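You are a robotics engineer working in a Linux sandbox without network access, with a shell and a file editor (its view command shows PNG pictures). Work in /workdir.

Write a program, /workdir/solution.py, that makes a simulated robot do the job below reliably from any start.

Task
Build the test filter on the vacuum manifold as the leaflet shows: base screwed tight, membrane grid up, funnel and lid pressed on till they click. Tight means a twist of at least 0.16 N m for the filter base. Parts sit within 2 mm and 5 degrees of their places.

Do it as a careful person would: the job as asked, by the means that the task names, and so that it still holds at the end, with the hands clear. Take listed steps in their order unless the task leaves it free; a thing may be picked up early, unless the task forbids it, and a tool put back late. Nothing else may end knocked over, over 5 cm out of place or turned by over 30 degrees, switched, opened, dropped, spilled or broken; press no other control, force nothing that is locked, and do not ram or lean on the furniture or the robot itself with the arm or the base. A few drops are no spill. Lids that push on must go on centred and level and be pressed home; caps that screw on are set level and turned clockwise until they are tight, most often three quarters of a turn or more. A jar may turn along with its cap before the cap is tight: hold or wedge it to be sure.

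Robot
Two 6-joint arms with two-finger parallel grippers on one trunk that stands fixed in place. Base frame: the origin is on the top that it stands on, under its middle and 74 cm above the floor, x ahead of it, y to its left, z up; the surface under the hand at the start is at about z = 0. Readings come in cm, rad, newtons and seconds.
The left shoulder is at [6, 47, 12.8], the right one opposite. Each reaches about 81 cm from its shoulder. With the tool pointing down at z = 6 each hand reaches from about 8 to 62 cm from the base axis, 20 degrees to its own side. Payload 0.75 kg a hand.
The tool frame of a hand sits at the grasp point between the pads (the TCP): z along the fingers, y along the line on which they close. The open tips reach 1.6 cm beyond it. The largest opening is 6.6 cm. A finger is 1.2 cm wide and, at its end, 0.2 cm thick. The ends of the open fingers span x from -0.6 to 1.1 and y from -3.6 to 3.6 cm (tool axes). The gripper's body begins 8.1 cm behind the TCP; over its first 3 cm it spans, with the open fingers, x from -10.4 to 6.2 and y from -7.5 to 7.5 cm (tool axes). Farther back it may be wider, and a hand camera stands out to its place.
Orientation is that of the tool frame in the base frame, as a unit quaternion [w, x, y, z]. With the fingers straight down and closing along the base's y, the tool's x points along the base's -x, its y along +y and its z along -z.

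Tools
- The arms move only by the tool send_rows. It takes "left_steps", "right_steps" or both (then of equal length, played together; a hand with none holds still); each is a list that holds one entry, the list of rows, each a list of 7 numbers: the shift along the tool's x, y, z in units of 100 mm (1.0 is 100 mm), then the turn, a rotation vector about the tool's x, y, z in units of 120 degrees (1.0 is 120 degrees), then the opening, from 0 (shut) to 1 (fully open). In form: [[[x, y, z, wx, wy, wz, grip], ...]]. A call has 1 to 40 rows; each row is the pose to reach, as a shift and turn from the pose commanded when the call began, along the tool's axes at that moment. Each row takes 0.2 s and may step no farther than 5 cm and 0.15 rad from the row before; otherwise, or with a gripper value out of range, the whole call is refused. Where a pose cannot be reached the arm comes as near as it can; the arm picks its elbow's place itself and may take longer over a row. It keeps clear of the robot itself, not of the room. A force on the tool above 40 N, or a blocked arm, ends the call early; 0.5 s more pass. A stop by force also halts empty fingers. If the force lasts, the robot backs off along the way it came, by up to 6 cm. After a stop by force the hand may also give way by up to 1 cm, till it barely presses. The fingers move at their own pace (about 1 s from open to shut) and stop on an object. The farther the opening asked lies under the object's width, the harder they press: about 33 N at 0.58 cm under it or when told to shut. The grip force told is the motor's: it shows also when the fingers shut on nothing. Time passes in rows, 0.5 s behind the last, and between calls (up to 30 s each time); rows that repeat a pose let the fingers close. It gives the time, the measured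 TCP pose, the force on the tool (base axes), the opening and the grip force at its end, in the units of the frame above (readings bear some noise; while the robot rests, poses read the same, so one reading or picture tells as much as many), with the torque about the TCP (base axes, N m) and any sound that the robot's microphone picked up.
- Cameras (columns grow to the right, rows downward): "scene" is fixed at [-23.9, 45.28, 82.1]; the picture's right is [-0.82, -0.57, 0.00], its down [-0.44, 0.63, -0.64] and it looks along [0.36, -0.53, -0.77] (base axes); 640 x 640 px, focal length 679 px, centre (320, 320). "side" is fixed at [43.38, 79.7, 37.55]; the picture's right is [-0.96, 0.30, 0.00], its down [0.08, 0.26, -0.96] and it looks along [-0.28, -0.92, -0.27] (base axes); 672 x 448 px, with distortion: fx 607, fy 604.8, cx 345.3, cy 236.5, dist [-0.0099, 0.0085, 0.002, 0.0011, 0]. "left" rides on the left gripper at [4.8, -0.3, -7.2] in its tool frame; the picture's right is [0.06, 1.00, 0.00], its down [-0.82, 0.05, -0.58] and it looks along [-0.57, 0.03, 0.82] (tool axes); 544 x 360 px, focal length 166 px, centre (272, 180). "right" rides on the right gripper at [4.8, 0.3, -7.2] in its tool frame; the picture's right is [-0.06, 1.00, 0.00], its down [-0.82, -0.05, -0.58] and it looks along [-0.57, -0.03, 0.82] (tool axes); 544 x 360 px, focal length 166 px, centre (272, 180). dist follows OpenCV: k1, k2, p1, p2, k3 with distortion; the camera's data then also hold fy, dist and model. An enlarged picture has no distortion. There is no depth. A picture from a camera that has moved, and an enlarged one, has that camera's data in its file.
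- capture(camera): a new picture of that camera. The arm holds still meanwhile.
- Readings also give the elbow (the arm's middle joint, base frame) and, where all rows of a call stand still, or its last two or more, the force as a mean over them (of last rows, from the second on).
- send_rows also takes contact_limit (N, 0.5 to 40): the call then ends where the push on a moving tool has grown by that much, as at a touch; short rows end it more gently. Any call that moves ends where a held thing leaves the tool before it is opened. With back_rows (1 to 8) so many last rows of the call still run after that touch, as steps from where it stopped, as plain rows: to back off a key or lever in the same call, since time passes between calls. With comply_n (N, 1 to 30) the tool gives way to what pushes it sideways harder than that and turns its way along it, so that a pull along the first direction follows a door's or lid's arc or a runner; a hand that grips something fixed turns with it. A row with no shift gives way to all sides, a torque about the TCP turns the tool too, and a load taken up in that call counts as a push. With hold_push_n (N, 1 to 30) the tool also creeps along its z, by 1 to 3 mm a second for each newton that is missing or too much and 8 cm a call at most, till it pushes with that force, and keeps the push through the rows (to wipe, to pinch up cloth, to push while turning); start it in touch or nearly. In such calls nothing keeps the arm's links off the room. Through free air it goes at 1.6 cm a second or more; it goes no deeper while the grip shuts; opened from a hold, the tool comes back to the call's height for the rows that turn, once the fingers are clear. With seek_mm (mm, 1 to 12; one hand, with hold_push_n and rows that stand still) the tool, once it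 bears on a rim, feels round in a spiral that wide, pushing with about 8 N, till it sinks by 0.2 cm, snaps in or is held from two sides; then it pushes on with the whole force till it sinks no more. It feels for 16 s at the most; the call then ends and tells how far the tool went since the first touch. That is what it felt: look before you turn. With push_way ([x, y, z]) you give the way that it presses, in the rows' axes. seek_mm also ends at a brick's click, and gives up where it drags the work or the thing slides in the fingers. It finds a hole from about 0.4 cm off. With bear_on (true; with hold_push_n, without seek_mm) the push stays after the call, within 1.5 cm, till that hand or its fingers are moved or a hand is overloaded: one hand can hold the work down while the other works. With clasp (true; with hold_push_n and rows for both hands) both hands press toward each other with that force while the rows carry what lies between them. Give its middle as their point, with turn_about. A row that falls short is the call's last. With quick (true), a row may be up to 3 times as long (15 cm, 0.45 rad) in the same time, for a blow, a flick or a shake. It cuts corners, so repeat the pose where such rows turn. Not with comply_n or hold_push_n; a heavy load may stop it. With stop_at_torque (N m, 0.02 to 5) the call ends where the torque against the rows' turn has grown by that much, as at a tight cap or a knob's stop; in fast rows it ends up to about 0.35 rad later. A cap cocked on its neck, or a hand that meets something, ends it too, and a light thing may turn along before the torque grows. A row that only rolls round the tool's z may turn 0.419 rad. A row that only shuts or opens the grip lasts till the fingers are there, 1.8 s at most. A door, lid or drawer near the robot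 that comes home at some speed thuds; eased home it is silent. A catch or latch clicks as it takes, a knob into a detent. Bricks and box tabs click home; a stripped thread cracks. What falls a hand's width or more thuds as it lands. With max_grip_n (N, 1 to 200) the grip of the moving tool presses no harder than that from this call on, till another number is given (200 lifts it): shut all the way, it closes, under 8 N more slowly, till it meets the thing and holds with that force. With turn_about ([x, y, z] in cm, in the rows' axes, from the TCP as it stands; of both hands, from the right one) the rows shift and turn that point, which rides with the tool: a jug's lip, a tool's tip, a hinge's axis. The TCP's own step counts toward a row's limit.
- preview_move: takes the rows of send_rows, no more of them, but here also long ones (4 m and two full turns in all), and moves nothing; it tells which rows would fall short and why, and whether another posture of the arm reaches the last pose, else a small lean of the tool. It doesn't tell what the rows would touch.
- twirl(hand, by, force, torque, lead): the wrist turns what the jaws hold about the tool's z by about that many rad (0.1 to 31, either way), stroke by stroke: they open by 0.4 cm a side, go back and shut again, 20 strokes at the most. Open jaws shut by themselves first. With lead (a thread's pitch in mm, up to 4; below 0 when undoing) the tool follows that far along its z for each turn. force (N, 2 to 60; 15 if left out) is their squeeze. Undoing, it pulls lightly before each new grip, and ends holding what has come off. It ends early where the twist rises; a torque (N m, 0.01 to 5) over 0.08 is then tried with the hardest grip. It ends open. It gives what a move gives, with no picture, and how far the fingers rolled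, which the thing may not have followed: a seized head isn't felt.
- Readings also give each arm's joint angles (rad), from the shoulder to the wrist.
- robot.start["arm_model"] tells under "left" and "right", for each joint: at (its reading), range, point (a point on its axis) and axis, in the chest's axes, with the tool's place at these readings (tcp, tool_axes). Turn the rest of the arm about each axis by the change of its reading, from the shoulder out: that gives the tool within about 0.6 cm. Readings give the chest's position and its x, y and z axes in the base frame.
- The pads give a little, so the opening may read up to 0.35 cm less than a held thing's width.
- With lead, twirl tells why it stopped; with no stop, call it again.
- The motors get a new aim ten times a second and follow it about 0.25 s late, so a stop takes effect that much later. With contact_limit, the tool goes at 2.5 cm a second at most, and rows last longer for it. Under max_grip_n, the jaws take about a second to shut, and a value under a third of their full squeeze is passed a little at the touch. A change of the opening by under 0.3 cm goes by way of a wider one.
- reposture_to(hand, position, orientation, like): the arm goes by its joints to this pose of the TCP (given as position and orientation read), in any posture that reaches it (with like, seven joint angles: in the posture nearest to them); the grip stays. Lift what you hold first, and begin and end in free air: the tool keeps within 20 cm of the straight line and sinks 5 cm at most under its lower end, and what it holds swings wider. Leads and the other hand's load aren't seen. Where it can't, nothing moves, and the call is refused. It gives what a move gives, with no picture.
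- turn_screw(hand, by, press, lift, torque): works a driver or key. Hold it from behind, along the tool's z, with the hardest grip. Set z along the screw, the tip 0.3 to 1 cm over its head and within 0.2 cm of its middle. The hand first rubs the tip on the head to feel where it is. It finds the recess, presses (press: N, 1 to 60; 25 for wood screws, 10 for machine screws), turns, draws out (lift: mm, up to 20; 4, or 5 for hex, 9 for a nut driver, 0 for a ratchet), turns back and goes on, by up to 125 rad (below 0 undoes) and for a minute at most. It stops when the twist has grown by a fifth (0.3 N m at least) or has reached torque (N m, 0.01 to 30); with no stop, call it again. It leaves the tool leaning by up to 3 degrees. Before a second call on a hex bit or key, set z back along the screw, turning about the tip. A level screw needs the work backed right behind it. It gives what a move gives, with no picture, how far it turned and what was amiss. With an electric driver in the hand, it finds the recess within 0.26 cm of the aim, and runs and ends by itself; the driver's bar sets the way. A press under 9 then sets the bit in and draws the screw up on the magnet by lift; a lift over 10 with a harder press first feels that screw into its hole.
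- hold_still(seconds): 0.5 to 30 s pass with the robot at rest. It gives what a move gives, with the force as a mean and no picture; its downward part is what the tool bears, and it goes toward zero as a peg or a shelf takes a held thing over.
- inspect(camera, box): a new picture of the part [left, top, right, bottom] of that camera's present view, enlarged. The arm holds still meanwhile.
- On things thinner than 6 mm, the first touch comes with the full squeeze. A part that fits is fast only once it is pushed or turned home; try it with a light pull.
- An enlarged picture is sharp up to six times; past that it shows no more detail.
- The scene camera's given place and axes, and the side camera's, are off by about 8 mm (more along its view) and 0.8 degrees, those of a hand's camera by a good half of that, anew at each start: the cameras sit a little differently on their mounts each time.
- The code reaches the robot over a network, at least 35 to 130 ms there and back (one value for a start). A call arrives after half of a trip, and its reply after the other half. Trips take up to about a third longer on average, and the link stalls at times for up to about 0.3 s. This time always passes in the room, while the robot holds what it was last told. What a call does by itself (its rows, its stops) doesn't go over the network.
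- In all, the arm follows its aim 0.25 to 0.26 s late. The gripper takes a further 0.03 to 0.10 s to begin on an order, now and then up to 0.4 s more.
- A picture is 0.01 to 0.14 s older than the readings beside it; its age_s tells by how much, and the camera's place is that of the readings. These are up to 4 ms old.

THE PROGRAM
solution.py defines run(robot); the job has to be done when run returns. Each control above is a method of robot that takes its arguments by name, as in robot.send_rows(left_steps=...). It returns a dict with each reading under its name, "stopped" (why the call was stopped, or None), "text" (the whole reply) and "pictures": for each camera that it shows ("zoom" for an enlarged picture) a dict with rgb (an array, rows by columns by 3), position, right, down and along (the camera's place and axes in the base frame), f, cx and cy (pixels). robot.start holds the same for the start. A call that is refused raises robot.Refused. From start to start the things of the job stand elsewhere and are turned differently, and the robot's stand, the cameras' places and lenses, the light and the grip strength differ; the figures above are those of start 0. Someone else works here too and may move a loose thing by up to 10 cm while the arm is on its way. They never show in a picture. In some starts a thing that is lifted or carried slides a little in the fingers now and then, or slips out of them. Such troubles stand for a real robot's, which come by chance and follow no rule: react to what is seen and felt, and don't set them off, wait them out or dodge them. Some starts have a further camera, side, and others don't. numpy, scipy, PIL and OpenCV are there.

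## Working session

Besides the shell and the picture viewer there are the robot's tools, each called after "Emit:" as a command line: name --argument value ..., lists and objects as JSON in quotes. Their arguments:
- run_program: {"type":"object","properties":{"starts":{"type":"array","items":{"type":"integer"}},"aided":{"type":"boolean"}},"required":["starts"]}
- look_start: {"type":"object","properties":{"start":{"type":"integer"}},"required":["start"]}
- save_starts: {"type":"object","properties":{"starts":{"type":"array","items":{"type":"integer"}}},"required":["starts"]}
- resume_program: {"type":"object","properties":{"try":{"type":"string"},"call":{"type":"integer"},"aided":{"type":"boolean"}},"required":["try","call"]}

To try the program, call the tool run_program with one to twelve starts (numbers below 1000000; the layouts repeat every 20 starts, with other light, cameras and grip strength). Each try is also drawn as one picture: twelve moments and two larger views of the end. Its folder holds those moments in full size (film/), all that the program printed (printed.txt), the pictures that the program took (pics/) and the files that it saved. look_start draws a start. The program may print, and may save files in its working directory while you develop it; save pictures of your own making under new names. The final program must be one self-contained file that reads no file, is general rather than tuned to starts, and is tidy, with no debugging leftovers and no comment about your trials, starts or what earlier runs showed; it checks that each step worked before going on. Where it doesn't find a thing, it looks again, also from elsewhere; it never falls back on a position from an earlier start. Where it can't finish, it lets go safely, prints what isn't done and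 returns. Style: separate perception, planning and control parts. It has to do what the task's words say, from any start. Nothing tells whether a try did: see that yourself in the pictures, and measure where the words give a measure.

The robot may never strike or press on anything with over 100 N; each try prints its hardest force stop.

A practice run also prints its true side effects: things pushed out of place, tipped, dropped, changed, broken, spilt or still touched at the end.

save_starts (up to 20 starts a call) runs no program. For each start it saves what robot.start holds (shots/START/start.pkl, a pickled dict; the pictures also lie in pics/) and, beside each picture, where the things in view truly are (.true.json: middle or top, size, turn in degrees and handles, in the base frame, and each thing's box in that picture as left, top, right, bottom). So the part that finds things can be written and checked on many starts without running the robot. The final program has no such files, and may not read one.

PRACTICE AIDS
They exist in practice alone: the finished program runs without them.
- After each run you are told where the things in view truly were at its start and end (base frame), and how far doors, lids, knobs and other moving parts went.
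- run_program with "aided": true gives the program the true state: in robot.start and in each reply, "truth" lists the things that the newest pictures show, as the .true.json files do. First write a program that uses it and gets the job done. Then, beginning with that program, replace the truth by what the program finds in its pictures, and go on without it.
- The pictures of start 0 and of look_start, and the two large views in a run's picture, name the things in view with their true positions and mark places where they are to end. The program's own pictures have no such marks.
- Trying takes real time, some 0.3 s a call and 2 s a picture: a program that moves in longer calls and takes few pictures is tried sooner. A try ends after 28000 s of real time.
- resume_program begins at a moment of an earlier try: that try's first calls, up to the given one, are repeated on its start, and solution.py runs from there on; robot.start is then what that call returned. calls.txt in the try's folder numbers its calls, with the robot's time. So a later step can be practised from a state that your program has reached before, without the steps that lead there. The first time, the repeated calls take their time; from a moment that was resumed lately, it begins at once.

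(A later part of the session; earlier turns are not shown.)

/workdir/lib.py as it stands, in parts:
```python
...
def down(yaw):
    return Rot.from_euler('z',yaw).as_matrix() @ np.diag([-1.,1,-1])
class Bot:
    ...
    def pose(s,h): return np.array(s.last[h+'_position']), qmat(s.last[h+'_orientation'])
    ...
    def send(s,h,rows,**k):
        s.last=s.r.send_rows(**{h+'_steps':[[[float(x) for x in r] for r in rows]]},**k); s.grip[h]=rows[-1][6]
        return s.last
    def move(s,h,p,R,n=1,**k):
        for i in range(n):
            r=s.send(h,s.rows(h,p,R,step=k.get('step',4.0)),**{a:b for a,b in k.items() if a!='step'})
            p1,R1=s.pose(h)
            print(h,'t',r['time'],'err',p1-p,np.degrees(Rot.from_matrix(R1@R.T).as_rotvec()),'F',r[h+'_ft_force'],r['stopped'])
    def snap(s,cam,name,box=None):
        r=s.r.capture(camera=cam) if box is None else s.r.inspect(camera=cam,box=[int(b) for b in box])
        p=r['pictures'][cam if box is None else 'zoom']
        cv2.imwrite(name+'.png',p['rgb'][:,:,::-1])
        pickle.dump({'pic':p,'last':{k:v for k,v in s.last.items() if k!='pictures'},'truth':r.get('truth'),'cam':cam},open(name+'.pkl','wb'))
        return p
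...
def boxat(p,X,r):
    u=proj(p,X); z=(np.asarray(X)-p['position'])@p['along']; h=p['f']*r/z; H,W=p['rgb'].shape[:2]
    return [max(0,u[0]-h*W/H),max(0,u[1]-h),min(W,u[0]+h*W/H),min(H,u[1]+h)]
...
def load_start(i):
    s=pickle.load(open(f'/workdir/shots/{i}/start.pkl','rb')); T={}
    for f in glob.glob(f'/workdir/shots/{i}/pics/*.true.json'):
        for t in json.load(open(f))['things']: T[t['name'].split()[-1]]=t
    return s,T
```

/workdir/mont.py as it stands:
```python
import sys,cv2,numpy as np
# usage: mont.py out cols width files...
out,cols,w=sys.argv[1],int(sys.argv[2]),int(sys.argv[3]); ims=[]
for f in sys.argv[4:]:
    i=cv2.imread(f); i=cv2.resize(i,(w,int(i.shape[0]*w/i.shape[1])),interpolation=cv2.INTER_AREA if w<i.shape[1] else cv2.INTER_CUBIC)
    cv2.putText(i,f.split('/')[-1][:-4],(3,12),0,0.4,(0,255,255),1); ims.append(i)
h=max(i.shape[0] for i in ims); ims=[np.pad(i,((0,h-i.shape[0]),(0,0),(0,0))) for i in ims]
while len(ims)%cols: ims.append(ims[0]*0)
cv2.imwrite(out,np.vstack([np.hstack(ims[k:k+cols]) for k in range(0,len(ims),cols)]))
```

View /workdir/tmp/a.png

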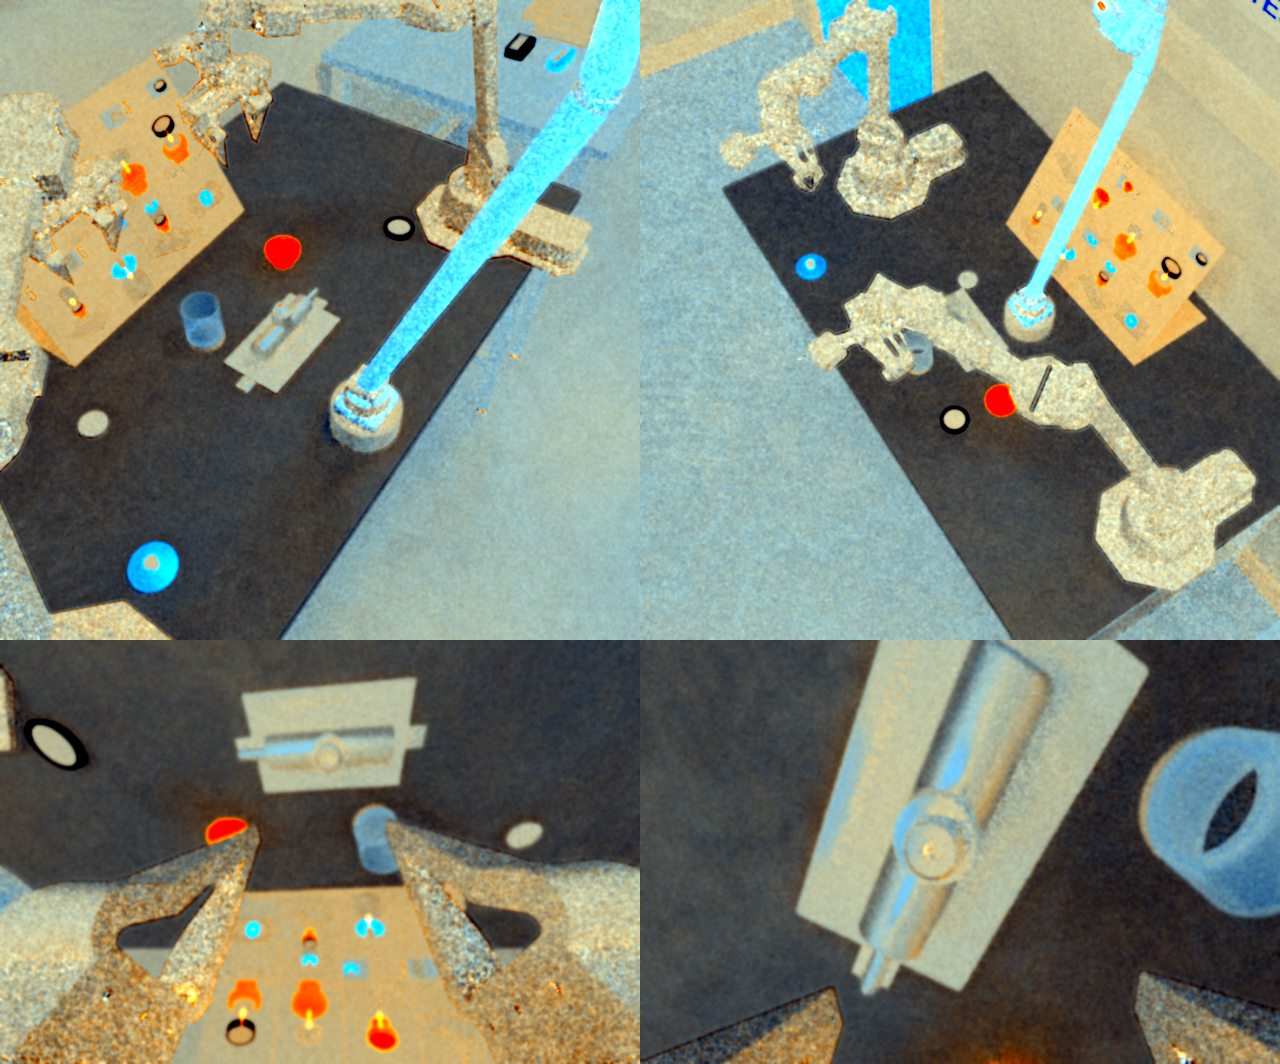

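```bash
cd /workdir; cat >> lib.py <<'EOF'
def ray(p,u):
    u=np.asarray(u,float); return p['along']+((u[...,0]-p['cx'])/p['f'])[...,None]*p['right']+((u[...,1]-p['cy'])/p['f'])[...,None]*p['down']
def back(p,u,z):
    d=ray(p,u); return p['position']+d*((z-p['position'][2])/d[...,2])[...,None]
EOF
python3 - <<'EOF'
from lib import *
s,T=load_start(10); p=dict(s['pictures']['scene']); p.update(f=3635.2,cx=0,cy=-21.3)
C=back(p,[(188,91),(9,285),(463,562),(638,346)],0.8); print(C, np.linalg.norm(C-np.roll(C,1,0),axis=1)); c=C.mean(0)
ex=C[2]-C[1]+C[3]-C[0]; ex/=np.linalg.norm(ex); ey=np.cross([0,0,1],ex); M=np.array([ex,ey,[0,0,1]])
for n,u,zs in [('nipple',(335,155),[7,7.5,8]),('tab',(65,139),[.2]),('tab',(23,184),[.2]),('tab',(595,523),[.2]),('tab',(634,470),[.2]),('barb',(580,398),[3.5,4]),('end',(160,163),[3.5,4]),('plate bottom',(463,575),[0])]:
    print(n,[M@(back(p,u,z)-c*[1,1,0]) for z in zs])
print(c, 'px/cm',p['f']/((c+[0,0,7]-p['position'])@p['along']))
EOF
cat > solution.py <<'EOF'
import sys; sys.path.insert(0,'/workdir')
from lib import *
def run(robot):
    b=Bot(robot)
    b.move('right',[25,-35,25],down(0),n=1)
    b.move('left',[22,22,20],down(0.3),n=2)
    for h in ['left','right']:
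      for g in [1,0.75,0.5,0.25,0]:
        b.send(h,[[0]*6+[g]]*6); print(h,g,b.last[h+'_width'],b.last[h+'_grip_force'])
        b.snap(h,f'{h}_{int(g*100)}',[272-105,90,272+105,230])
    b.send('left',[[0]*6+[1]]*6)
    c=b.pose('left')[0]; P=robot.start['pictures']['side']
    b.snap('side','side_hand',boxat(P,c+[0,0,11],15))
    b.snap('side','side_tip',boxat(P,c+[0,0,3],7))
    b.move('left',[22,22,20],down(0.3+1.57),n=2)
    b.snap('side','side_hand2',boxat(P,c+[0,0,11],15))
    b.snap('side','side_tip2',boxat(P,c+[0,0,3],7))
    print(b.last['text'])
EOF
```

```text
[[ 22.4    1.78   0.8 ]
 [ 12.69   1.75   0.8 ]
 [ 12.86 -14.96   0.8 ]
 [ 22.64 -15.1    0.8 ]] [16.89  9.72 16.71  9.78]
nipple [array([-0.81,  1.29,  7.  ]), array([-0.62,  0.94,  7.5 ]), array([-0.44,  0.6 ,  8.  ])]
tab [array([-10.69,   1.24,   0.2 ])]
tab [array([-10.7 ,  -1.05,   0.2 ])]
tab [array([10.58, -1.04,  0.2 ])]
tab [array([10.58,  1.28,  0.2 ])]
barb [array([8.73, 0.42, 3.5 ]), array([8.85, 0.09, 4.  ])]
end [array([-6.29,  0.15,  3.5 ]), array([-6.09, -0.17,  4.  ])]
plate bottom [array([ 8.31, -4.81,  0.  ])]
[17.65 -6.63  0.8 ] px/cm 33.746907036948954
```

Emit:
run_program --starts '[0]'

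```text
start 0: the program ran to its end; ended at 33 s after 30 calls; force stops 0; side effects: none; picture: runs/005_start0/film.png
truly, at the start (base frame, cm): support disc middle [31.2, 22.0, 0.5], turned 89.0 degrees; membrane ring middle [16.1, -36.8, 0.5], turned -167.0 degrees; filter base middle [28.6, -19.3, 1.8], turned 140.0 degrees; filter funnel middle [28.5, 1.0, 3.8], turned 145.0 degrees; vented lid middle [10.1, 32.0, 1.3], turned 159.0 degrees; leaflet middle [51.2, -4.2, 13.3], turned -89.0 degrees
truly, at the end (base frame, cm): support disc middle [31.2, 22.0, 0.5], turned 89.0 degrees; membrane ring middle [16.1, -36.8, 0.5], turned -167.0 degrees; filter base middle [28.6, -19.3, 1.8], turned 140.0 degrees; filter funnel middle [28.5, 1.0, 3.8], turned 145.0 degrees; vented lid middle [10.1, 32.0, 1.3], turned 159.0 degrees; leaflet middle [51.2, -4.2, 13.3], turned -89.0 degrees
right t 1.9 err [0.17 0.05 0.07] [ 0.23  0.11 -0.11] F [4.7, 4.1, 2.6] None
left t 3.3 err [ 0.46 -0.35 -0.29] [ 0.32  0.16 -0.39] F [6.2, -7.7, 3.2] None
left t 4.2 err [-0.04  0.   -0.09] [-0.23 -0.03  0.06] F [6.6, -9.4, 2.5] None
left 1 6.6 0.1
left 0.75 5.0 0.1
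left 0.5 3.29 0.1
left 0.25 1.61 0.0
left 0 0.03 25.6
right 1 6.6 0.1
right 0.75 5.01 0.1
right 0.5 3.32 0.0
right 0.25 1.6 0.1
right 0 0.0 25.8
left t 32.2 err [-0.28  0.21  0.02] [-0.02 -0.41 -0.31] F [-1.1, 2.2, -3.9] None
left t 33.1 err [-0.07  0.06  0.32] [-0.52 -0.32  0.1 ] F [-5.8, 6.1, -5.5] None
time: 33.1
left_position: [21.93, 22.06, 20.32]
left_orientation: [0.002, 0.805, -0.593, 0.005]
left_ft_force: [-5.8, 6.1, -5.5]
left_ft_torque: [-0.19, -0.2, 0.04]
left_width: 6.61
left_grip_force: 0.0
left_joint angles: [1.004, -0.213, 0.0, 1.887, 0.0, 1.454, 2.875]
left_elbow: [5.78, 47.34, 43.17]
right_position: [24.87, -35.17, 25.07]
right_orientation: [-0.001, 0.002, 1.0, 0.002]
right_ft_force: [0.5, 0.9, -1.9]
right_ft_torque: [0.04, -0.17, 0.0]
right_width: 0.0
right_grip_force: 25.7
right_joint angles: [0.555, -0.447, 0.0, 1.932, 0.005, 1.658, 0.559]
right_elbow: [-0.34, -50.96, 42.31]
left joints allow a turn about the tool's z of: [5.934, -0.175]
chest position: [-0.0, 0.0, 12.8]
chest axes: [[1.0, 0.0, 0.0], [0.0, 1.0, 0.0], [0.0, 0.0, 1.0]]
```

```bash
cd /workdir/runs/005*; python3 ../../mont.py ../../tmp/a.png 2 672 side_*.png left_100.png left_25.png; grep -E "^(left|right) [01]" printed.txt
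```

```text
left 1 6.6 0.1
left 0.75 5.0 0.1
left 0.5 3.29 0.1
left 0.25 1.61 0.0
left 0 0.03 25.6
right 1 6.6 0.1
right 0.75 5.01 0.1
right 0.5 3.32 0.0
right 0.25 1.6 0.1
right 0 0.0 25.8
```

View /workdir/tmp/a.png

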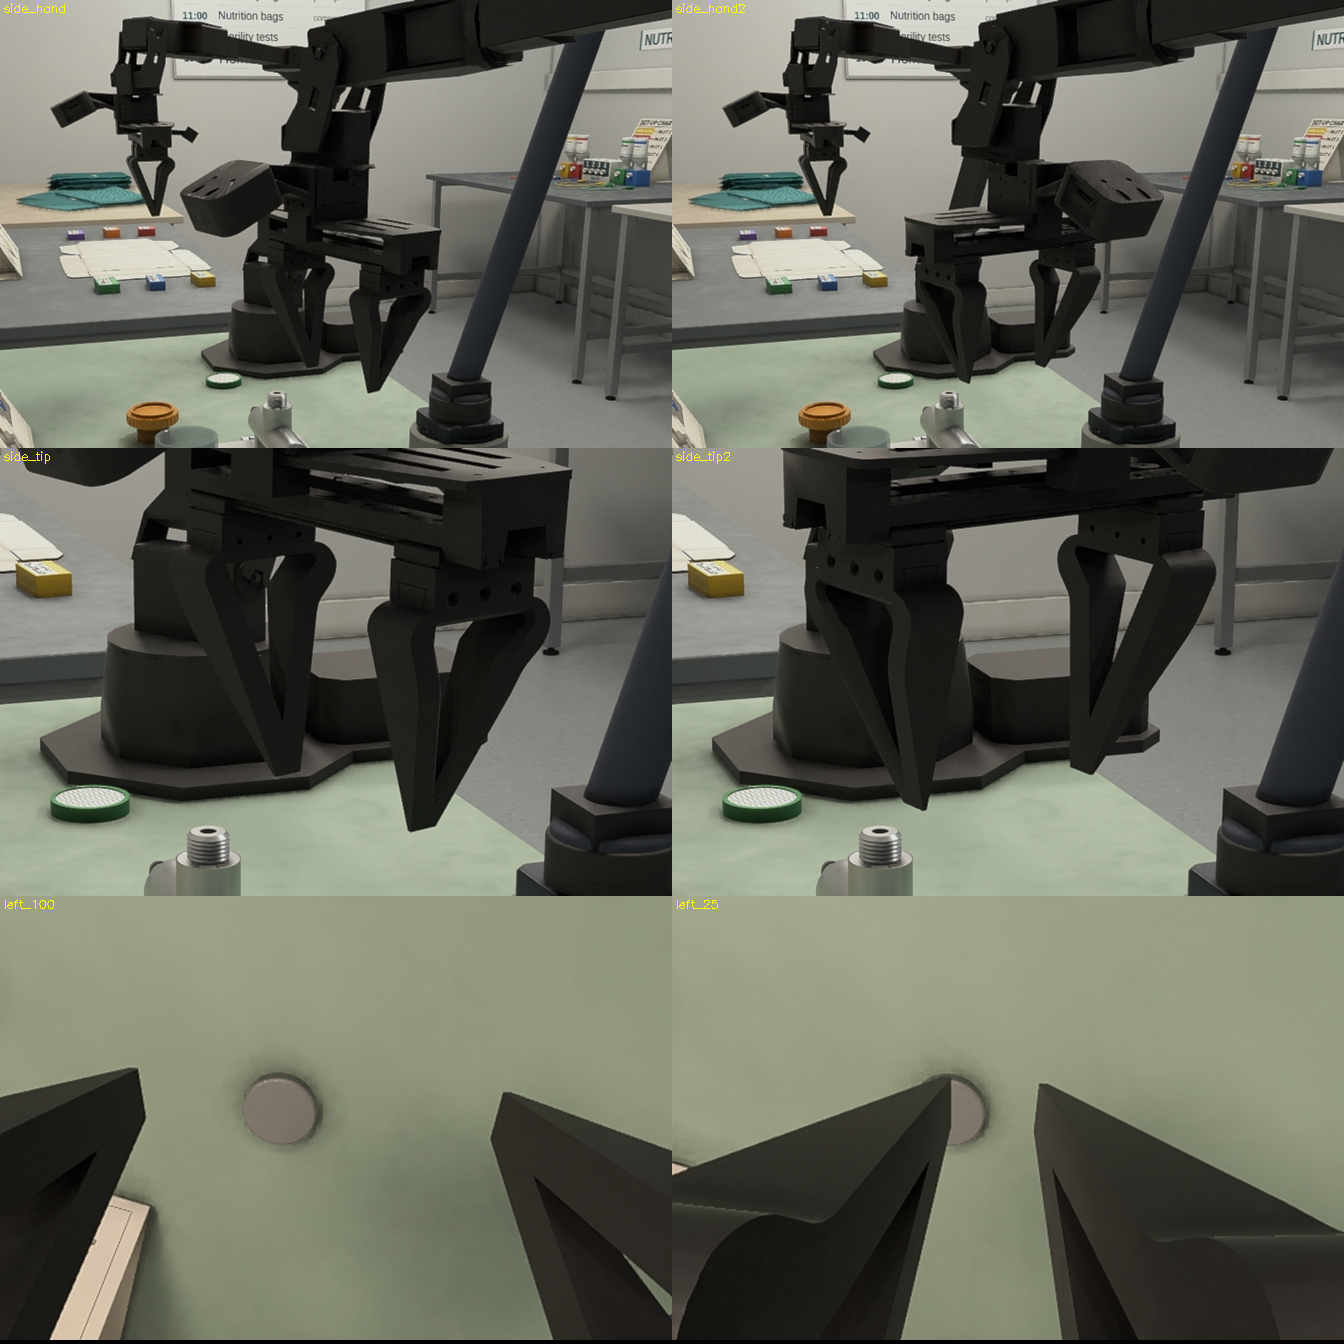

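```bash
mkdir -p /workdir/src; cd /workdir; cat > src/a_base.py <<'EOF'
"""Builds the test filter on the vacuum manifold.

The parts are found in the scene camera, then measured, held and guided with the hand
cameras: the outlines of the known shapes are fitted to enlarged pictures, so that the held
part and its seat are both known in the frame of the fingers, whatever the arm's own errors.

Lengths are in cm and angles in rad. A pose is a 4 x 4 matrix.
"""
from dataclasses import dataclass, field

import cv2
import numpy as np
from scipy.ndimage import gaussian_filter1d, maximum_filter
from scipy.spatial.transform import Rotation

# ======================================================================================
# Geometry
# ======================================================================================

UP = np.array([0.0, 0.0, 1.0])
FINGERS_DOWN = np.diag([-1.0, 1.0, -1.0])


def make_pose(position=(0, 0, 0), rotation=np.eye(3)):
    pose = np.eye(4)
    pose[:3, :3], pose[:3, 3] = rotation, position
    return pose


def inverse(pose):
    return make_pose(-pose[:3, :3].T @ pose[:3, 3], pose[:3, :3].T)


def apply(pose, points):
    return np.asarray(points) @ pose[:3, :3].T + pose[:3, 3]


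def turn(vector):
    return Rotation.from_rotvec(vector).as_matrix()


def turn_vector(rotation):
    return Rotation.from_matrix(rotation).as_rotvec()


def turn_between(a, b):
    """The smallest rotation vector that takes the unit vector a to b."""
    normal = np.cross(a, b)
    size = np.linalg.norm(normal)
    return normal * np.arctan2(size, a @ b) / max(size, 1e-12)


def upright(position, yaw=0.0):
    return make_pose(position, turn(UP * yaw))


def pointing_down(position, yaw):
    return make_pose(position, turn(UP * yaw) @ FINGERS_DOWN)


def yaw_of(pose):
    """The heading of a thing that stands upright or of a tool that points down."""
    return np.arctan2(-pose[0, 1], pose[1, 1])


def ramp(values, low, high):
    """0 at low, 1 at high, and level beyond both."""
    return np.clip((values - low) / (high - low), 0.0, 1.0)


EOF
cat > src/b_shapes.py <<'EOF'
# ======================================================================================
# The things of the job
# ======================================================================================


@dataclass(frozen=True)
class Rim:
    """A circular edge of a round part, and how it shows in a picture."""
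    radius: float
    height: float
    side: str          # the stretch that shows: "all", "near" or "far"
    channel: str       # the colour channel that steps across it
    inside: int        # +1 where that channel is higher inside the circle, else -1
    outline: bool = False


@dataclass(frozen=True)
class Part:
    name: str
    radius: float
    low: float         # the widest band of the part spans these heights
    high: float
    height: float
    colour: str
    rims: tuple


BASE = Part("filter base", 2.88, 2.1, 3.2, 3.6, "orange", (
    Rim(2.88, 3.2, "far", "orange", 1, True), Rim(2.88, 2.1, "near", "orange", 1, True),
    Rim(2.44, 3.6, "all", "light", 1), Rim(2.13, 3.6, "far", "light", -1)))
DISC = Part("support disc", 2.1, 0.1, 0.9, 1.0, "steel", (
    Rim(2.1, 0.88, "far", "grey", 1, True), Rim(2.1, 0.12, "near", "grey", 1, True)))
RING = Part("membrane ring", 2.44, 0.0, 1.0, 1.0, "green", (
    Rim(2.44, 1.0, "far", "green", 1, True), Rim(2.44, 0.0, "near", "green", 1, True),
    Rim(2.13, 1.0, "near", "green", -1), Rim(2.13, 0.88, "far", "light", 1)))
FUNNEL = Part("filter funnel", 2.87, 0.0, 7.5, 7.5, "clear", (
    Rim(2.85, 7.5, "far", "haze", 1, True), Rim(2.9, 0.0, "near", "haze", 1, True)))
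LID = Part("vented lid", 2.95, 0.7, 1.05, 2.6, "blue", (
    Rim(2.95, 1.0, "far", "blue", 1, True), Rim(2.95, 0.7, "near", "blue", 1, True),
    Rim(0.9, 2.45, "far", "blue", -1), Rim(0.9, 1.1, "near", "blue", -1)))
PARTS = (BASE, DISC, RING, FUNNEL, LID)

PLATE = np.array([8.4, 4.85, 0.8])      # the manifold's plate: half length, half width, top
TAB = np.array([10.6, 1.15, 0.2])       # the lugs at its ends
EASEL = np.array([9.65, 21.0, 26.5])    # the leaflet's easel: half depth, half width, top


EOF
cat > src/c_view.py <<'EOF'
# ======================================================================================
# Perception: pictures and colours
# ======================================================================================


def log_colours(rgb):
    """Per pixel: log(red / green), log(blue / green) and log(green)."""
    logs = np.log(cv2.GaussianBlur(rgb.astype(np.float32), (0, 0), 0.7) + 4.0)
    return np.dstack([logs[..., 0] - logs[..., 1], logs[..., 2] - logs[..., 1], logs[..., 1]])


def bench_colour(rgb):
    """The pale green of the bench in a picture; other colours are judged against it."""
    colours = log_colours(rgb).reshape(-1, 3)
    red, blue, light = colours.T
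    usable = (abs(red - blue) < 0.3) & (light > 3.9) & (red + blue > -0.45)
    greenest = np.percentile((red + blue)[usable], 4)
    return np.median(colours[usable & (red + blue < greenest + 0.06)], axis=0)


def camera_pose(picture):
    axes = np.column_stack([picture["right"], picture["down"], picture["along"]])
    return make_pose(picture["position"], Rotation.from_matrix(axes).as_matrix())


class View:
    """A picture, the pose of its camera, and the colour maps drawn from it."""

    def __init__(self, picture, bench, camera=None):
        self.rgb = picture["rgb"]
        self.camera = camera_pose(picture) if camera is None else camera
        self.focal = picture["f"]
        self.centre = np.array([picture["cx"], picture["cy"]]) - 0.5
        self.size = np.array(self.rgb.shape[1::-1])
        red, blue, light = np.moveaxis(log_colours(self.rgb) - bench.astype(np.float32), 2, 0)
        grey, warm = red + blue, red - blue
        lit = ramp(light, -1.05, -0.8)
        # Edge channels, scaled so that a clean edge is a step of about 1.
        self.channels = {
            "light": np.exp(light) / 0.3, "dark": 1 - ramp(np.exp(light), 0.0, 0.9),
            "grey": np.clip(grey, -0.1, 0.3) / 0.2, "haze": np.clip(grey, -0.1, 0.2) / 0.1,
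            "green": np.clip(-grey, -0.2, 0.8) / 0.5, "orange": np.clip(warm, 0, 1.3),
            "blue": np.clip(-warm, 0, 0.9) / 0.7}
        # Classes, from 0 to 1.
        self.classes = {
            "bench": ramp(abs(grey), 0.1, 0.05) * ramp(abs(warm), 0.2, 0.12) * ramp(light, -1.4, -1.1),
            "orange": ramp(warm, 0.5, 0.9), "blue": ramp(red, -0.05, -0.15) * ramp(blue, 0.2, 0.35),
            "green": ramp(grey, -0.12, -0.3), "lit": lit,
            "steel": ramp(grey, 0.1, 0.16) * ramp(abs(warm), 0.13, 0.08) * lit,
            "clear": ramp(grey, 0.04, 0.08) * ramp(grey, 0.24, 0.18) * ramp(warm, 0.02, -0.02)
            * ramp(warm, -0.2, -0.14) * lit,
            "paper": ramp(grey, 0.1, 0.15) * ramp(warm, 0.05, 0.1) * ramp(warm, 0.35, 0.25) * lit}

    def project(self, points):
        local = apply(inverse(self.camera), points)
        return self.centre + self.focal * local[..., :2] / np.maximum(local[..., 2:], 1e-3)

    def shows(self, pixels, margin=0):
        return np.all((pixels >= margin) & (pixels <= self.size - 1 - margin), axis=-1)

    @staticmethod
    def sample(image, pixels, outside=0.0):
        flat = np.clip(pixels, -1e4, 1e4).reshape(-1, 2).astype(np.float32)
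        padded = np.pad(flat, ((0, -len(flat) % 1024), (0, 0))).reshape(-1, 1024, 2)
        values = cv2.remap(image.astype(np.float32), padded, None, cv2.INTER_LINEAR, borderValue=outside)
        return values.ravel()[:len(flat)].reshape(pixels.shape[:-1])

    def share(self, name, points, outside=0.0):
        """How far each of these points of the room shows the named class."""
        return self.sample(self.classes[name], self.project(points), outside)


# ======================================================================================
# Perception: searching the bench
# ======================================================================================


def grid(low, high, step):
    xs, ys = (np.arange(a, b + 1e-6, step) for a, b in zip(low, high))
    return np.stack([*np.meshgrid(xs, ys, indexing="ij"), np.zeros((len(xs), len(ys)))], axis=-1)


def peaks(scores, spots, floor, count=4):
    """The best local maxima of a score map, as (score, spot)."""
    found = (scores == maximum_filter(scores, 9)) & (scores > floor)
    return [(scores[found][i], spots[found][i]) for i in np.argsort(-scores[found])[:count]]


def silhouette(part, spots, eye, grow):
    """Points along the outline that the part has from the eye at each spot, grown outward."""
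    toward = eye - spots
    heading = np.arctan2(toward[..., 1], toward[..., 0])[..., None]
    reach = np.linalg.norm(toward[..., :2], axis=-1, keepdims=True)
    near = np.arccos(np.minimum(part.radius / np.maximum(reach, 1e-3), 1.0))
    around = np.linspace(-np.pi, np.pi, 20, endpoint=False) + 0 * heading
    heights = np.where(abs(around) < near, part.low, part.high)
    if part.high - part.low > 3:
        flank = np.tile(np.linspace(part.low, part.high, 6)[1:-1], 2) + 0 * heading
        around = np.concatenate([around, near * np.repeat([-1, 1], 4)], axis=-1)
        heights = np.concatenate([heights, flank], axis=-1)
    radius = part.radius + grow
    offsets = [radius * np.cos(heading + around), radius * np.sin(heading + around), heights]
    return spots[..., None, :] + np.stack(offsets, axis=-1)


def search_part(view, part, spots, ground="bench"):
    """Candidates for the part's foot among the spots: its colour within, the bench around."""
    eye = view.camera[:3, 3]
    inset = {RING: 0.2, FUNNEL: 0.5}.get(part, 0.35)
    edge = view.share(part.colour, silhouette(part, spots, eye, -inset))
    around = view.share(ground, silhouette(part, spots, eye, 0.55))
    core = silhouette(part, spots, eye, -1.1)
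    filling = 1 - view.share("bench", core) if part is RING else view.share(part.colour, core)
    scores = (edge * around).mean(-1) * (0.3 + 0.7 * edge.mean(-1)) * filling.mean(-1)
    return peaks(scores, spots, 0.04)


def rectangle(half_length, half_width, height, count):
    along, across = np.linspace(-1, 1, 2 * count), np.linspace(-1, 1, count)
    points = [(half_length * a, half_width * s, height) for a in along for s in (-1, 1)]
    return np.array(points + [(half_length * s, half_width * a, height) for a in across for s in (-1, 1)])


def search_shape(score, low, high, yaws, step):
    """The best (score, pose) of an upright shape over a region: a coarse pass, then a fine one."""
    for _ in range(2):
        spots = grid(low, high, step)
        scores = np.array([score(lambda points: spots[..., None, :] + points @ turn(UP * yaw).T)
                           for yaw in yaws])
        k, i, j = np.unravel_index(scores.argmax(), scores.shape)
        best = scores.max(), upright(spots[i, j], yaws[k])
        low, high = spots[i, j, :2] - 1.5 * step, spots[i, j, :2] + 1.5 * step
        yaws, step = yaws[k] + np.linspace(-1, 1, 9) * (yaws[1] - yaws[0]), step / 4
    return best


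def search_manifold(view, low, high):
    inner = rectangle(PLATE[0] - 0.7, PLATE[1] - 0.7, PLATE[2], 6)
    outer = rectangle(PLATE[0] + 0.9, PLATE[1] + 0.9, PLATE[2] / 2, 6)

    def score(placed):
        steel = view.share("steel", placed(inner))
        return (steel * view.share("bench", placed(outer))).mean(-1) * steel.mean(-1)
    return search_shape(score, low, high, np.radians(np.arange(0, 180, 6)), 0.8)


def search_easel(view):
    """The easel's pose; its x axis points from the foot of the leaflet toward its back."""
    def face(rises, sides):
        return np.array([(EASEL[0] * (1.9 * r - 1), EASEL[1] * s, EASEL[2] * r) for r in rises for s in sides])
    inner = face((0.04, 0.2, 0.5, 0.9), np.linspace(-0.95, 0.95, 9))
    before = np.array([(-EASEL[0] - 1.2, EASEL[1] * s, 0) for s in np.linspace(-1, 1, 9)])
    outer = np.vstack([before, face((0.02, 0.08), (-1.06, 1.06))])

    def score(placed):
        return view.share("paper", placed(inner), 0.5).mean(-1) * view.share("bench", placed(outer), 0.4).mean(-1)
    yaws = np.radians(np.arange(-30, 31, 5))
    return max(search_shape(score, (25, -40), (65, 40), yaws, 1.5),
               search_shape(score, (-45, -40), (-5, 40), yaws + np.pi, 1.5), key=lambda found: found[0])


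EOF
cat > build.sh <<'EOF'
#!/bin/bash
cd /workdir; cat src/[a-y]_*.py > core.py
EOF
chmod +x build.sh; ./build.sh; cat > t_coarse.py <<'EOF'
from lib import *
from core import *
import time
for i in range(20):
    s,T=load_start(i); p=s['pictures']['scene']; t0=time.time()
    v=View(p,bench_colour(p['rgb'])); spots=grid((-6,-48),(44,48),0.4); o=f'{i:2d} '
    for part in PARTS:
        c=search_part(v,part,spots); t=np.array(T[part.name.split()[-1]]['centre'])
        d=[np.linalg.norm(x[1][:2]-t[:2]) for x in c]
        good=[x[0] for x,e in zip(c,d) if e<5]; bad=[x[0] for x,e in zip(c,d) if e>=5]
        o+='%s %.2f/%.2f(%.1f) '%(part.name.split()[-1][:2],max(good+[0]),max(bad+[0]),min(d+[99]))
    sc,M=search_manifold(v,(6,-25),(36,25)); o+='| M %.2f %.1f %.1f %d'%(sc,*M[:2,3],np.degrees(yaw_of(M)))
    sc,M=search_easel(v); o+='| E %.2f %.0f %.0f %d'%(sc,*M[:2,3],np.degrees(yaw_of(M)))
    if 'leaflet' in T: o+=' (%.0f %.0f %d)'%(*T['leaflet']['centre'][:2],T['leaflet']['yaw']+90)
    print(o,'%.1fs'%(time.time()-t0))
EOF
python3 t_coarse.py
```

```text
 0 ba 0.77/0.00(1.9) di 0.43/0.41(1.3) ri 0.45/0.16(1.8) fu 0.41/0.12(1.1) li 0.98/0.00(1.0) | M 0.91 16.8 -4.0 92| E 0.49 50 -4 1 (51 -4 1) 1.1s
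 1 ba 1.00/0.00(1.6) di 0.66/0.40(2.2) ri 0.58/0.31(1.5) fu 0.51/0.00(2.2) li 0.66/0.00(2.3) | M 0.88 16.6 -4.0 89| E 0.55 40 -10 -25 (44 -15 -13) 1.1s
 2 ba 0.64/0.00(4.6) di 0.38/0.40(3.7) ri 0.32/0.13(4.2) fu 0.84/0.24(3.1) li 0.85/0.00(3.1) | M 0.91 13.8 1.4 89| E 0.54 -16 -6 180 1.1s
 3 ba 0.70/0.00(0.8) di 0.40/0.39(0.8) ri 0.26/0.12(1.6) fu 0.76/0.00(0.9) li 0.91/0.00(0.7) | M 0.94 18.8 4.8 88| E 0.48 50 -7 2 (49 -1 1) 1.1s
 4 ba 0.92/0.00(1.8) di 0.00/0.38(30.0) ri 0.58/0.13(1.7) fu 0.77/0.00(1.5) li 0.73/0.00(2.1) | M 0.86 16.8 3.6 89| E 0.61 40 -4 3 (42 -2 2) 1.1s
 5 ba 0.73/0.00(1.4) di 0.56/0.44(1.5) ri 0.69/0.16(1.3) fu 0.00/0.06(18.5) li 0.89/0.00(1.6) | M 0.91 18.0 3.4 89| E 0.48 46 -8 2 (47 -4 -6) 1.0s
 6 ba 0.40/0.00(0.2) di 0.58/0.42(0.4) ri 0.75/0.11(0.5) fu 0.61/0.00(1.0) li 0.85/0.00(0.9) | M 0.70 18.0 -5.4 92| E 0.59 43 -21 0 (44 -19 -1) 1.0s
 7 ba 0.65/0.00(1.6) di 0.31/0.41(1.6) ri 0.78/0.12(1.3) fu 0.00/0.22(15.2) li 0.93/0.00(1.6) | M 0.43 12.4 6.8 87| E 0.44 -16 -4 -175 1.0s
 8 ba 0.70/0.00(1.3) di 0.60/0.41(1.2) ri 0.89/0.20(1.1) fu 0.48/0.00(1.2) li 0.84/0.00(1.1) | M 0.93 17.0 -4.4 87| E 0.64 38 2 3 (39 2 2) 1.0s
 9 ba 0.98/0.00(0.0) di 0.82/0.40(0.4) ri 0.48/0.26(0.4) fu 0.61/0.00(1.0) li 0.85/0.00(0.3) | M 0.89 18.4 -4.4 89| E 0.74 44 -15 0 (43 -16 0) 1.0s
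10 ba 1.00/0.00(1.5) di 0.54/0.43(1.6) ri 0.75/0.35(1.5) fu 0.64/0.00(1.5) li 0.08/0.00(1.6) | M 0.90 18.2 -6.6 89| E 0.73 38 -14 -10 (38 -12 -14) 1.0s
11 ba 0.66/0.00(2.6) di 0.60/0.38(1.1) ri 0.28/0.11(1.7) fu 0.58/0.00(1.0) li 0.85/0.00(1.6) | M 0.85 16.8 6.6 88| E 0.55 48 10 7 (50 8 2) 1.0s
12 ba 0.73/0.00(0.3) di 0.40/0.31(0.2) ri 0.53/0.12(0.4) fu 0.43/0.05(0.7) li 0.71/0.00(0.1) | M 0.64 11.8 5.0 89| E 0.40 -17 -4 -177 1.0s
13 ba 0.87/0.00(2.2) di 0.38/0.44(2.4) ri 0.53/0.21(2.7) fu 0.54/0.00(2.9) li 0.72/0.00(3.3) | M 0.92 17.2 2.8 88| E 0.71 45 -4 -6 1.1s
14 ba 0.69/0.00(1.5) di 0.49/0.37(1.3) ri 0.33/0.08(1.5) fu 0.52/0.00(1.3) li 0.80/0.00(1.6) | M 0.79 18.0 -3.8 87| E 0.60 46 -9 2 (46 -12 3) 1.0s
15 ba 0.69/0.00(1.4) di 0.69/0.40(1.8) ri 0.46/0.08(1.3) fu 0.89/0.00(1.5) li 0.93/0.00(1.4) | M 0.83 19.2 -6.6 88| E 0.68 44 6 8 (43 7 11) 1.0s
16 ba 0.30/0.00(0.4) di 0.29/0.39(0.5) ri 0.17/0.00(0.3) fu 0.00/0.06(6.1) li 0.58/0.00(0.5) | M 0.69 18.0 -4.8 85| E 0.49 43 -13 -5 (44 -15 3) 1.0s
17 ba 0.74/0.00(2.0) di 0.48/0.47(2.3) ri 0.80/0.24(2.3) fu 0.47/0.18(2.4) li 0.84/0.00(2.0) | M 0.82 12.2 3.0 88| E 0.65 -20 -1 177 1.0s
18 ba 0.84/0.00(1.5) di 0.47/0.41(1.5) ri 0.96/0.31(2.1) fu 0.41/0.00(1.3) li 0.50/0.00(1.7) | M 0.77 19.8 -6.2 89| E 0.54 37 -5 -2 (36 -2 -9) 1.0s
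19 ba 0.50/0.00(3.3) di 0.52/0.28(2.7) ri 0.66/0.12(3.7) fu 0.00/0.22(17.0) li 0.86/0.00(4.6) | M 0.30 10.4 -9.0 87| E 0.73 -22 -5 -173 1.1s
```

```bash
cd /workdir; cat > src/d_fit.py <<'EOF'
# ======================================================================================
# Perception: fitting known shapes to a picture
# ======================================================================================


@dataclass
class Contour:
    """Points of an edge, in an order that has the inside on the left as the camera sees it."""
    points: np.ndarray
    tangents: np.ndarray
    channel: str
    inside: int
    outline: bool = True
    weight: float = 1.0


@dataclass
class Fit:
    pose: np.ndarray
    support: float     # the share of the edge points in sight that the picture bears out
    count: int         # how many these are


def line(start, end, channel, count, weight=1.0):
    start, end = np.array(start, float), np.array(end, float)
    direction = (end - start) / np.linalg.norm(end - start)
    return Contour(np.linspace(start, end, count), np.tile(direction, (count, 1)), channel, 1, True, weight)


def rim_contours(rims, eye, lift=0.0):
    """The stretches of these rims that the eye sees."""
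    contours = []
    for rim in rims:
        around = np.linspace(-np.pi, np.pi, int(24 + 24 * rim.radius), endpoint=False)
        near = np.arccos(min(rim.radius / max(np.hypot(eye[0], eye[1]), 1e-3), 1.0))
        if rim.side != "all":
            around = around[(abs(around) < near) == (rim.side == "near")]
        around = around + np.arctan2(eye[1], eye[0])
        cos, sin = np.cos(around), np.sin(around)
        points = np.column_stack([rim.radius * cos, rim.radius * sin, rim.height + lift + 0 * cos])
        contours.append(Contour(points, np.column_stack([-sin, cos, 0 * cos]), rim.channel, rim.inside, rim.outline))
    return [contour for contour in contours if len(contour.points)]


def plate_contours():
    (length, width, top), contours = PLATE, []
    for side in (1, -1):
        mirror = np.array([side, side, 1])
        for start, end, count in (((length - 0.4, width), (0.4 - length, width), 50),
                                  ((length, 0.4 - width), (length, -TAB[1] - 0.5), 14),
                                  ((length, TAB[1] + 0.5), (length, width - 0.4), 14)):
            contours.append(line(mirror * (*start, top), mirror * (*end, top), "grey", count))
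    return contours


def find_edges(view, contour, pose, reach, hidden):
    """Looks across a contour for its edge. Gives points, normals, edge pixels, strengths, in sight."""
    points = apply(pose, contour.points)
    pixels = view.project(points)
    along = view.project(points + 0.01 * contour.tangents @ pose[:3, :3].T) - pixels
    along /= np.maximum(np.linalg.norm(along, axis=1, keepdims=True), 1e-9)
    normals = along[:, ::-1] * (1, -1)
    steps = np.arange(-np.ceil(reach) - 4, np.ceil(reach) + 5)
    across = pixels[:, None] + steps[:, None] * normals[:, None]
    lanes = across + np.array([-2, 0, 2])[:, None, None, None] * along[:, None]
    profile = view.sample(view.channels[contour.channel], lanes).mean(0)
    slope = 4.5 * contour.inside * gaussian_filter1d(profile, 1.2, axis=1, order=1)
    free = view.shows(across, 4) & (view.sample(hidden, across) < 0.5)
    crest = (slope >= np.roll(slope, 1, 1)) & (slope > np.roll(slope, -1, 1)) & (abs(steps) <= reach + 0.5)
    merit = np.minimum(slope, 0.9 + 0.1 * slope) * crest * free * np.exp(-0.5 * (steps / reach) ** 2)
    best, each = np.clip(merit.argmax(1), 1, len(steps) - 2), np.arange(len(points))
    before, at, after = (slope[each, best + k] for k in (-1, 0, 1))
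    offset = steps[best] + np.clip(0.5 * (before - after) / np.minimum(before - 2 * at + after, -1e-6), -1, 1)
    strength = ramp(at, 0.15, 0.5) * (merit.max(1) > 0)
    return points, normals, pixels + offset[:, None] * normals, strength, free[:, len(steps) // 2]


def fit_shape(view, shape, guess, shift, tilt, reach, hidden=None):
    """Fits a shape's pose to the picture.

    shape(eye) gives the contours seen from an eye in the shape's frame. The pose may leave
    the guess by about shift and tilt; edges are sought within reach (cm) at first.
    """
    hidden = np.zeros(view.rgb.shape[:2], np.float32) if hidden is None else hidden
    pose = guess.copy()
    depth = apply(inverse(view.camera), apply(pose, np.vstack([c.points for c in shape(UP * 50)])))[:, 2].mean()
    prior = np.diag(1 / np.repeat([shift, tilt], 3) ** 2)
    for pixels in np.geomspace(max(reach * view.focal / max(depth, 1.0), 3.0), 2.5, 7):
        contours = [c for c in shape(apply(inverse(pose), view.camera[:3, 3])) if c.outline or pixels < 7]
        found = [find_edges(view, c, pose, pixels, hidden) for c in contours]
        points, normals, edges, strength, in_sight = (np.concatenate(x) for x in zip(*found))
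        weights = strength * np.concatenate([[c.weight] * len(c.points) for c in contours])
        local = apply(inverse(pose), points)
        for scale in pixels * np.array([1.0, 0.6, 0.35, 0.25]):
            points = apply(pose, local)
            here = view.project(points)
            errors = ((edges - here) * normals).sum(1)
            slopes = np.column_stack([((view.project(points + 1e-3 * axis) - here) * normals).sum(1) * 1e3
                                      for axis in np.eye(3)])
            jacobian = np.hstack([slopes, np.cross(points - pose[:3, 3], slopes)])
            trust = weights / (1 + (errors / scale) ** 2) ** 2 / (3 * scale) ** 2
            drift = np.r_[pose[:3, 3] - guess[:3, 3], turn_vector(pose[:3, :3] @ guess[:3, :3].T)]
            step = np.linalg.solve(jacobian.T @ (jacobian * trust[:, None]) + prior,
                                   jacobian.T @ (trust * errors) - prior @ drift)
            pose = make_pose(pose[:3, 3] + step[:3], turn(step[3:]) @ pose[:3, :3])
    good = in_sight & (strength > 0.2) & (abs(errors) < 1.5)
    return Fit(pose, good.sum() / max(in_sight.sum(), 1), int(good.sum()))


EOF
./build.sh; cat > solution.py <<'EOF'
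import sys; sys.path.insert(0,'/workdir')
from lib import *
import core as C
def run(robot):
    b=Bot(robot); rng=np.random.default_rng(int(abs(robot.start['left_position'][0]*100)))
    T={t['name'].split()[-1]:np.array(t['centre']) for t in robot.start['truth']}
    for h,s in (('left',1),('right',-1)):
        p,_=b.pose(h); b.move(h,[p[0]-4,p[1],32],down(0)); b.move(h,[24,s*42,30],down(0))
        b.snap(h,f'wide_{h}'); b.snap(h,f'fing_{h}',[272-105,90,272+105,230])
    p=b.snap('scene','scene'); v=C.View(p,C.bench_colour(p['rgb']))
    sc,M=C.search_manifold(v,(6,-25),(36,25)); sp=C.grid((-6,-48),(44,48),0.4)
    off=T['base']-C.search_part(v,C.BASE,sp)[0][1]; off[2]=0
    b.snap('scene','scene_man',boxat(p,M[:3,3]+[0,0,3],11))
    m=M[:3,3]+off; print('manifold',m,C.yaw_of(M))
    pickle.dump((m,C.yaw_of(M),robot.start['arm_model']),open('man.pk','wb'))
    for h,s in (('left',1),('right',-1)):
        k=0
        for dx,dy,z,yaw in [(2,0,24,0),(2,0,18,0),(0,0,13,0),(0,0,12,0),(0,0,15,0),(0,0,13,-0.7),(0,0,13,0.7),(5,8,16,0),(5,-8,16,0),(7,0,16,0),(0,0,20,0)]:
            q=m+[dx,dy,z]; b.move(h,q,down(yaw)); b.last=robot.hold_still(seconds=0.5)
            p=b.snap(h,'tmp') if k==0 else p
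            P,R=b.pose(h); cam=dict(p); 
            if k==0: rel=[R.T@(p['position']-P)]+[R.T@p[a] for a in('right','down','along')]
            cam.update(position=P+R@rel[0],right=R@rel[1],down=R@rel[2],along=R@rel[3])
            b.snap(h,f'man_{h}_{k}',boxat(cam,m+[0,0,2],10)); k+=1
        b.move(h,m+[3,0,24],down(0))
        for n in ['base','disc','ring','funnel','lid']:
            c=T[n]
            if c[1]*s<0: continue
            yaw=0 if np.hypot(*c[:2])>14 else np.arctan2(c[1],c[0])
            b.move(h,[c[0],c[1],20],down(yaw))
            for k,z in enumerate([12,5] if n!='funnel' else [17,11.5]):
                b.move(h,[c[0],c[1],z],down(yaw)); b.last=robot.hold_still(seconds=0.5)
                P,R=b.pose(h); cam.update(position=P+R@rel[0],right=R@rel[1],down=R@rel[2],along=R@rel[3])
                b.snap(h,f'{n}_{h}_{k}',boxat(cam,c,5.5))
            b.move(h,[c[0],c[1],20],down(yaw)); b.move(h,[max(c[0],16),c[1],20],down(0))
        b.move(h,[24,s*42,30],down(0))
EOF
```

```text
(no output)
```

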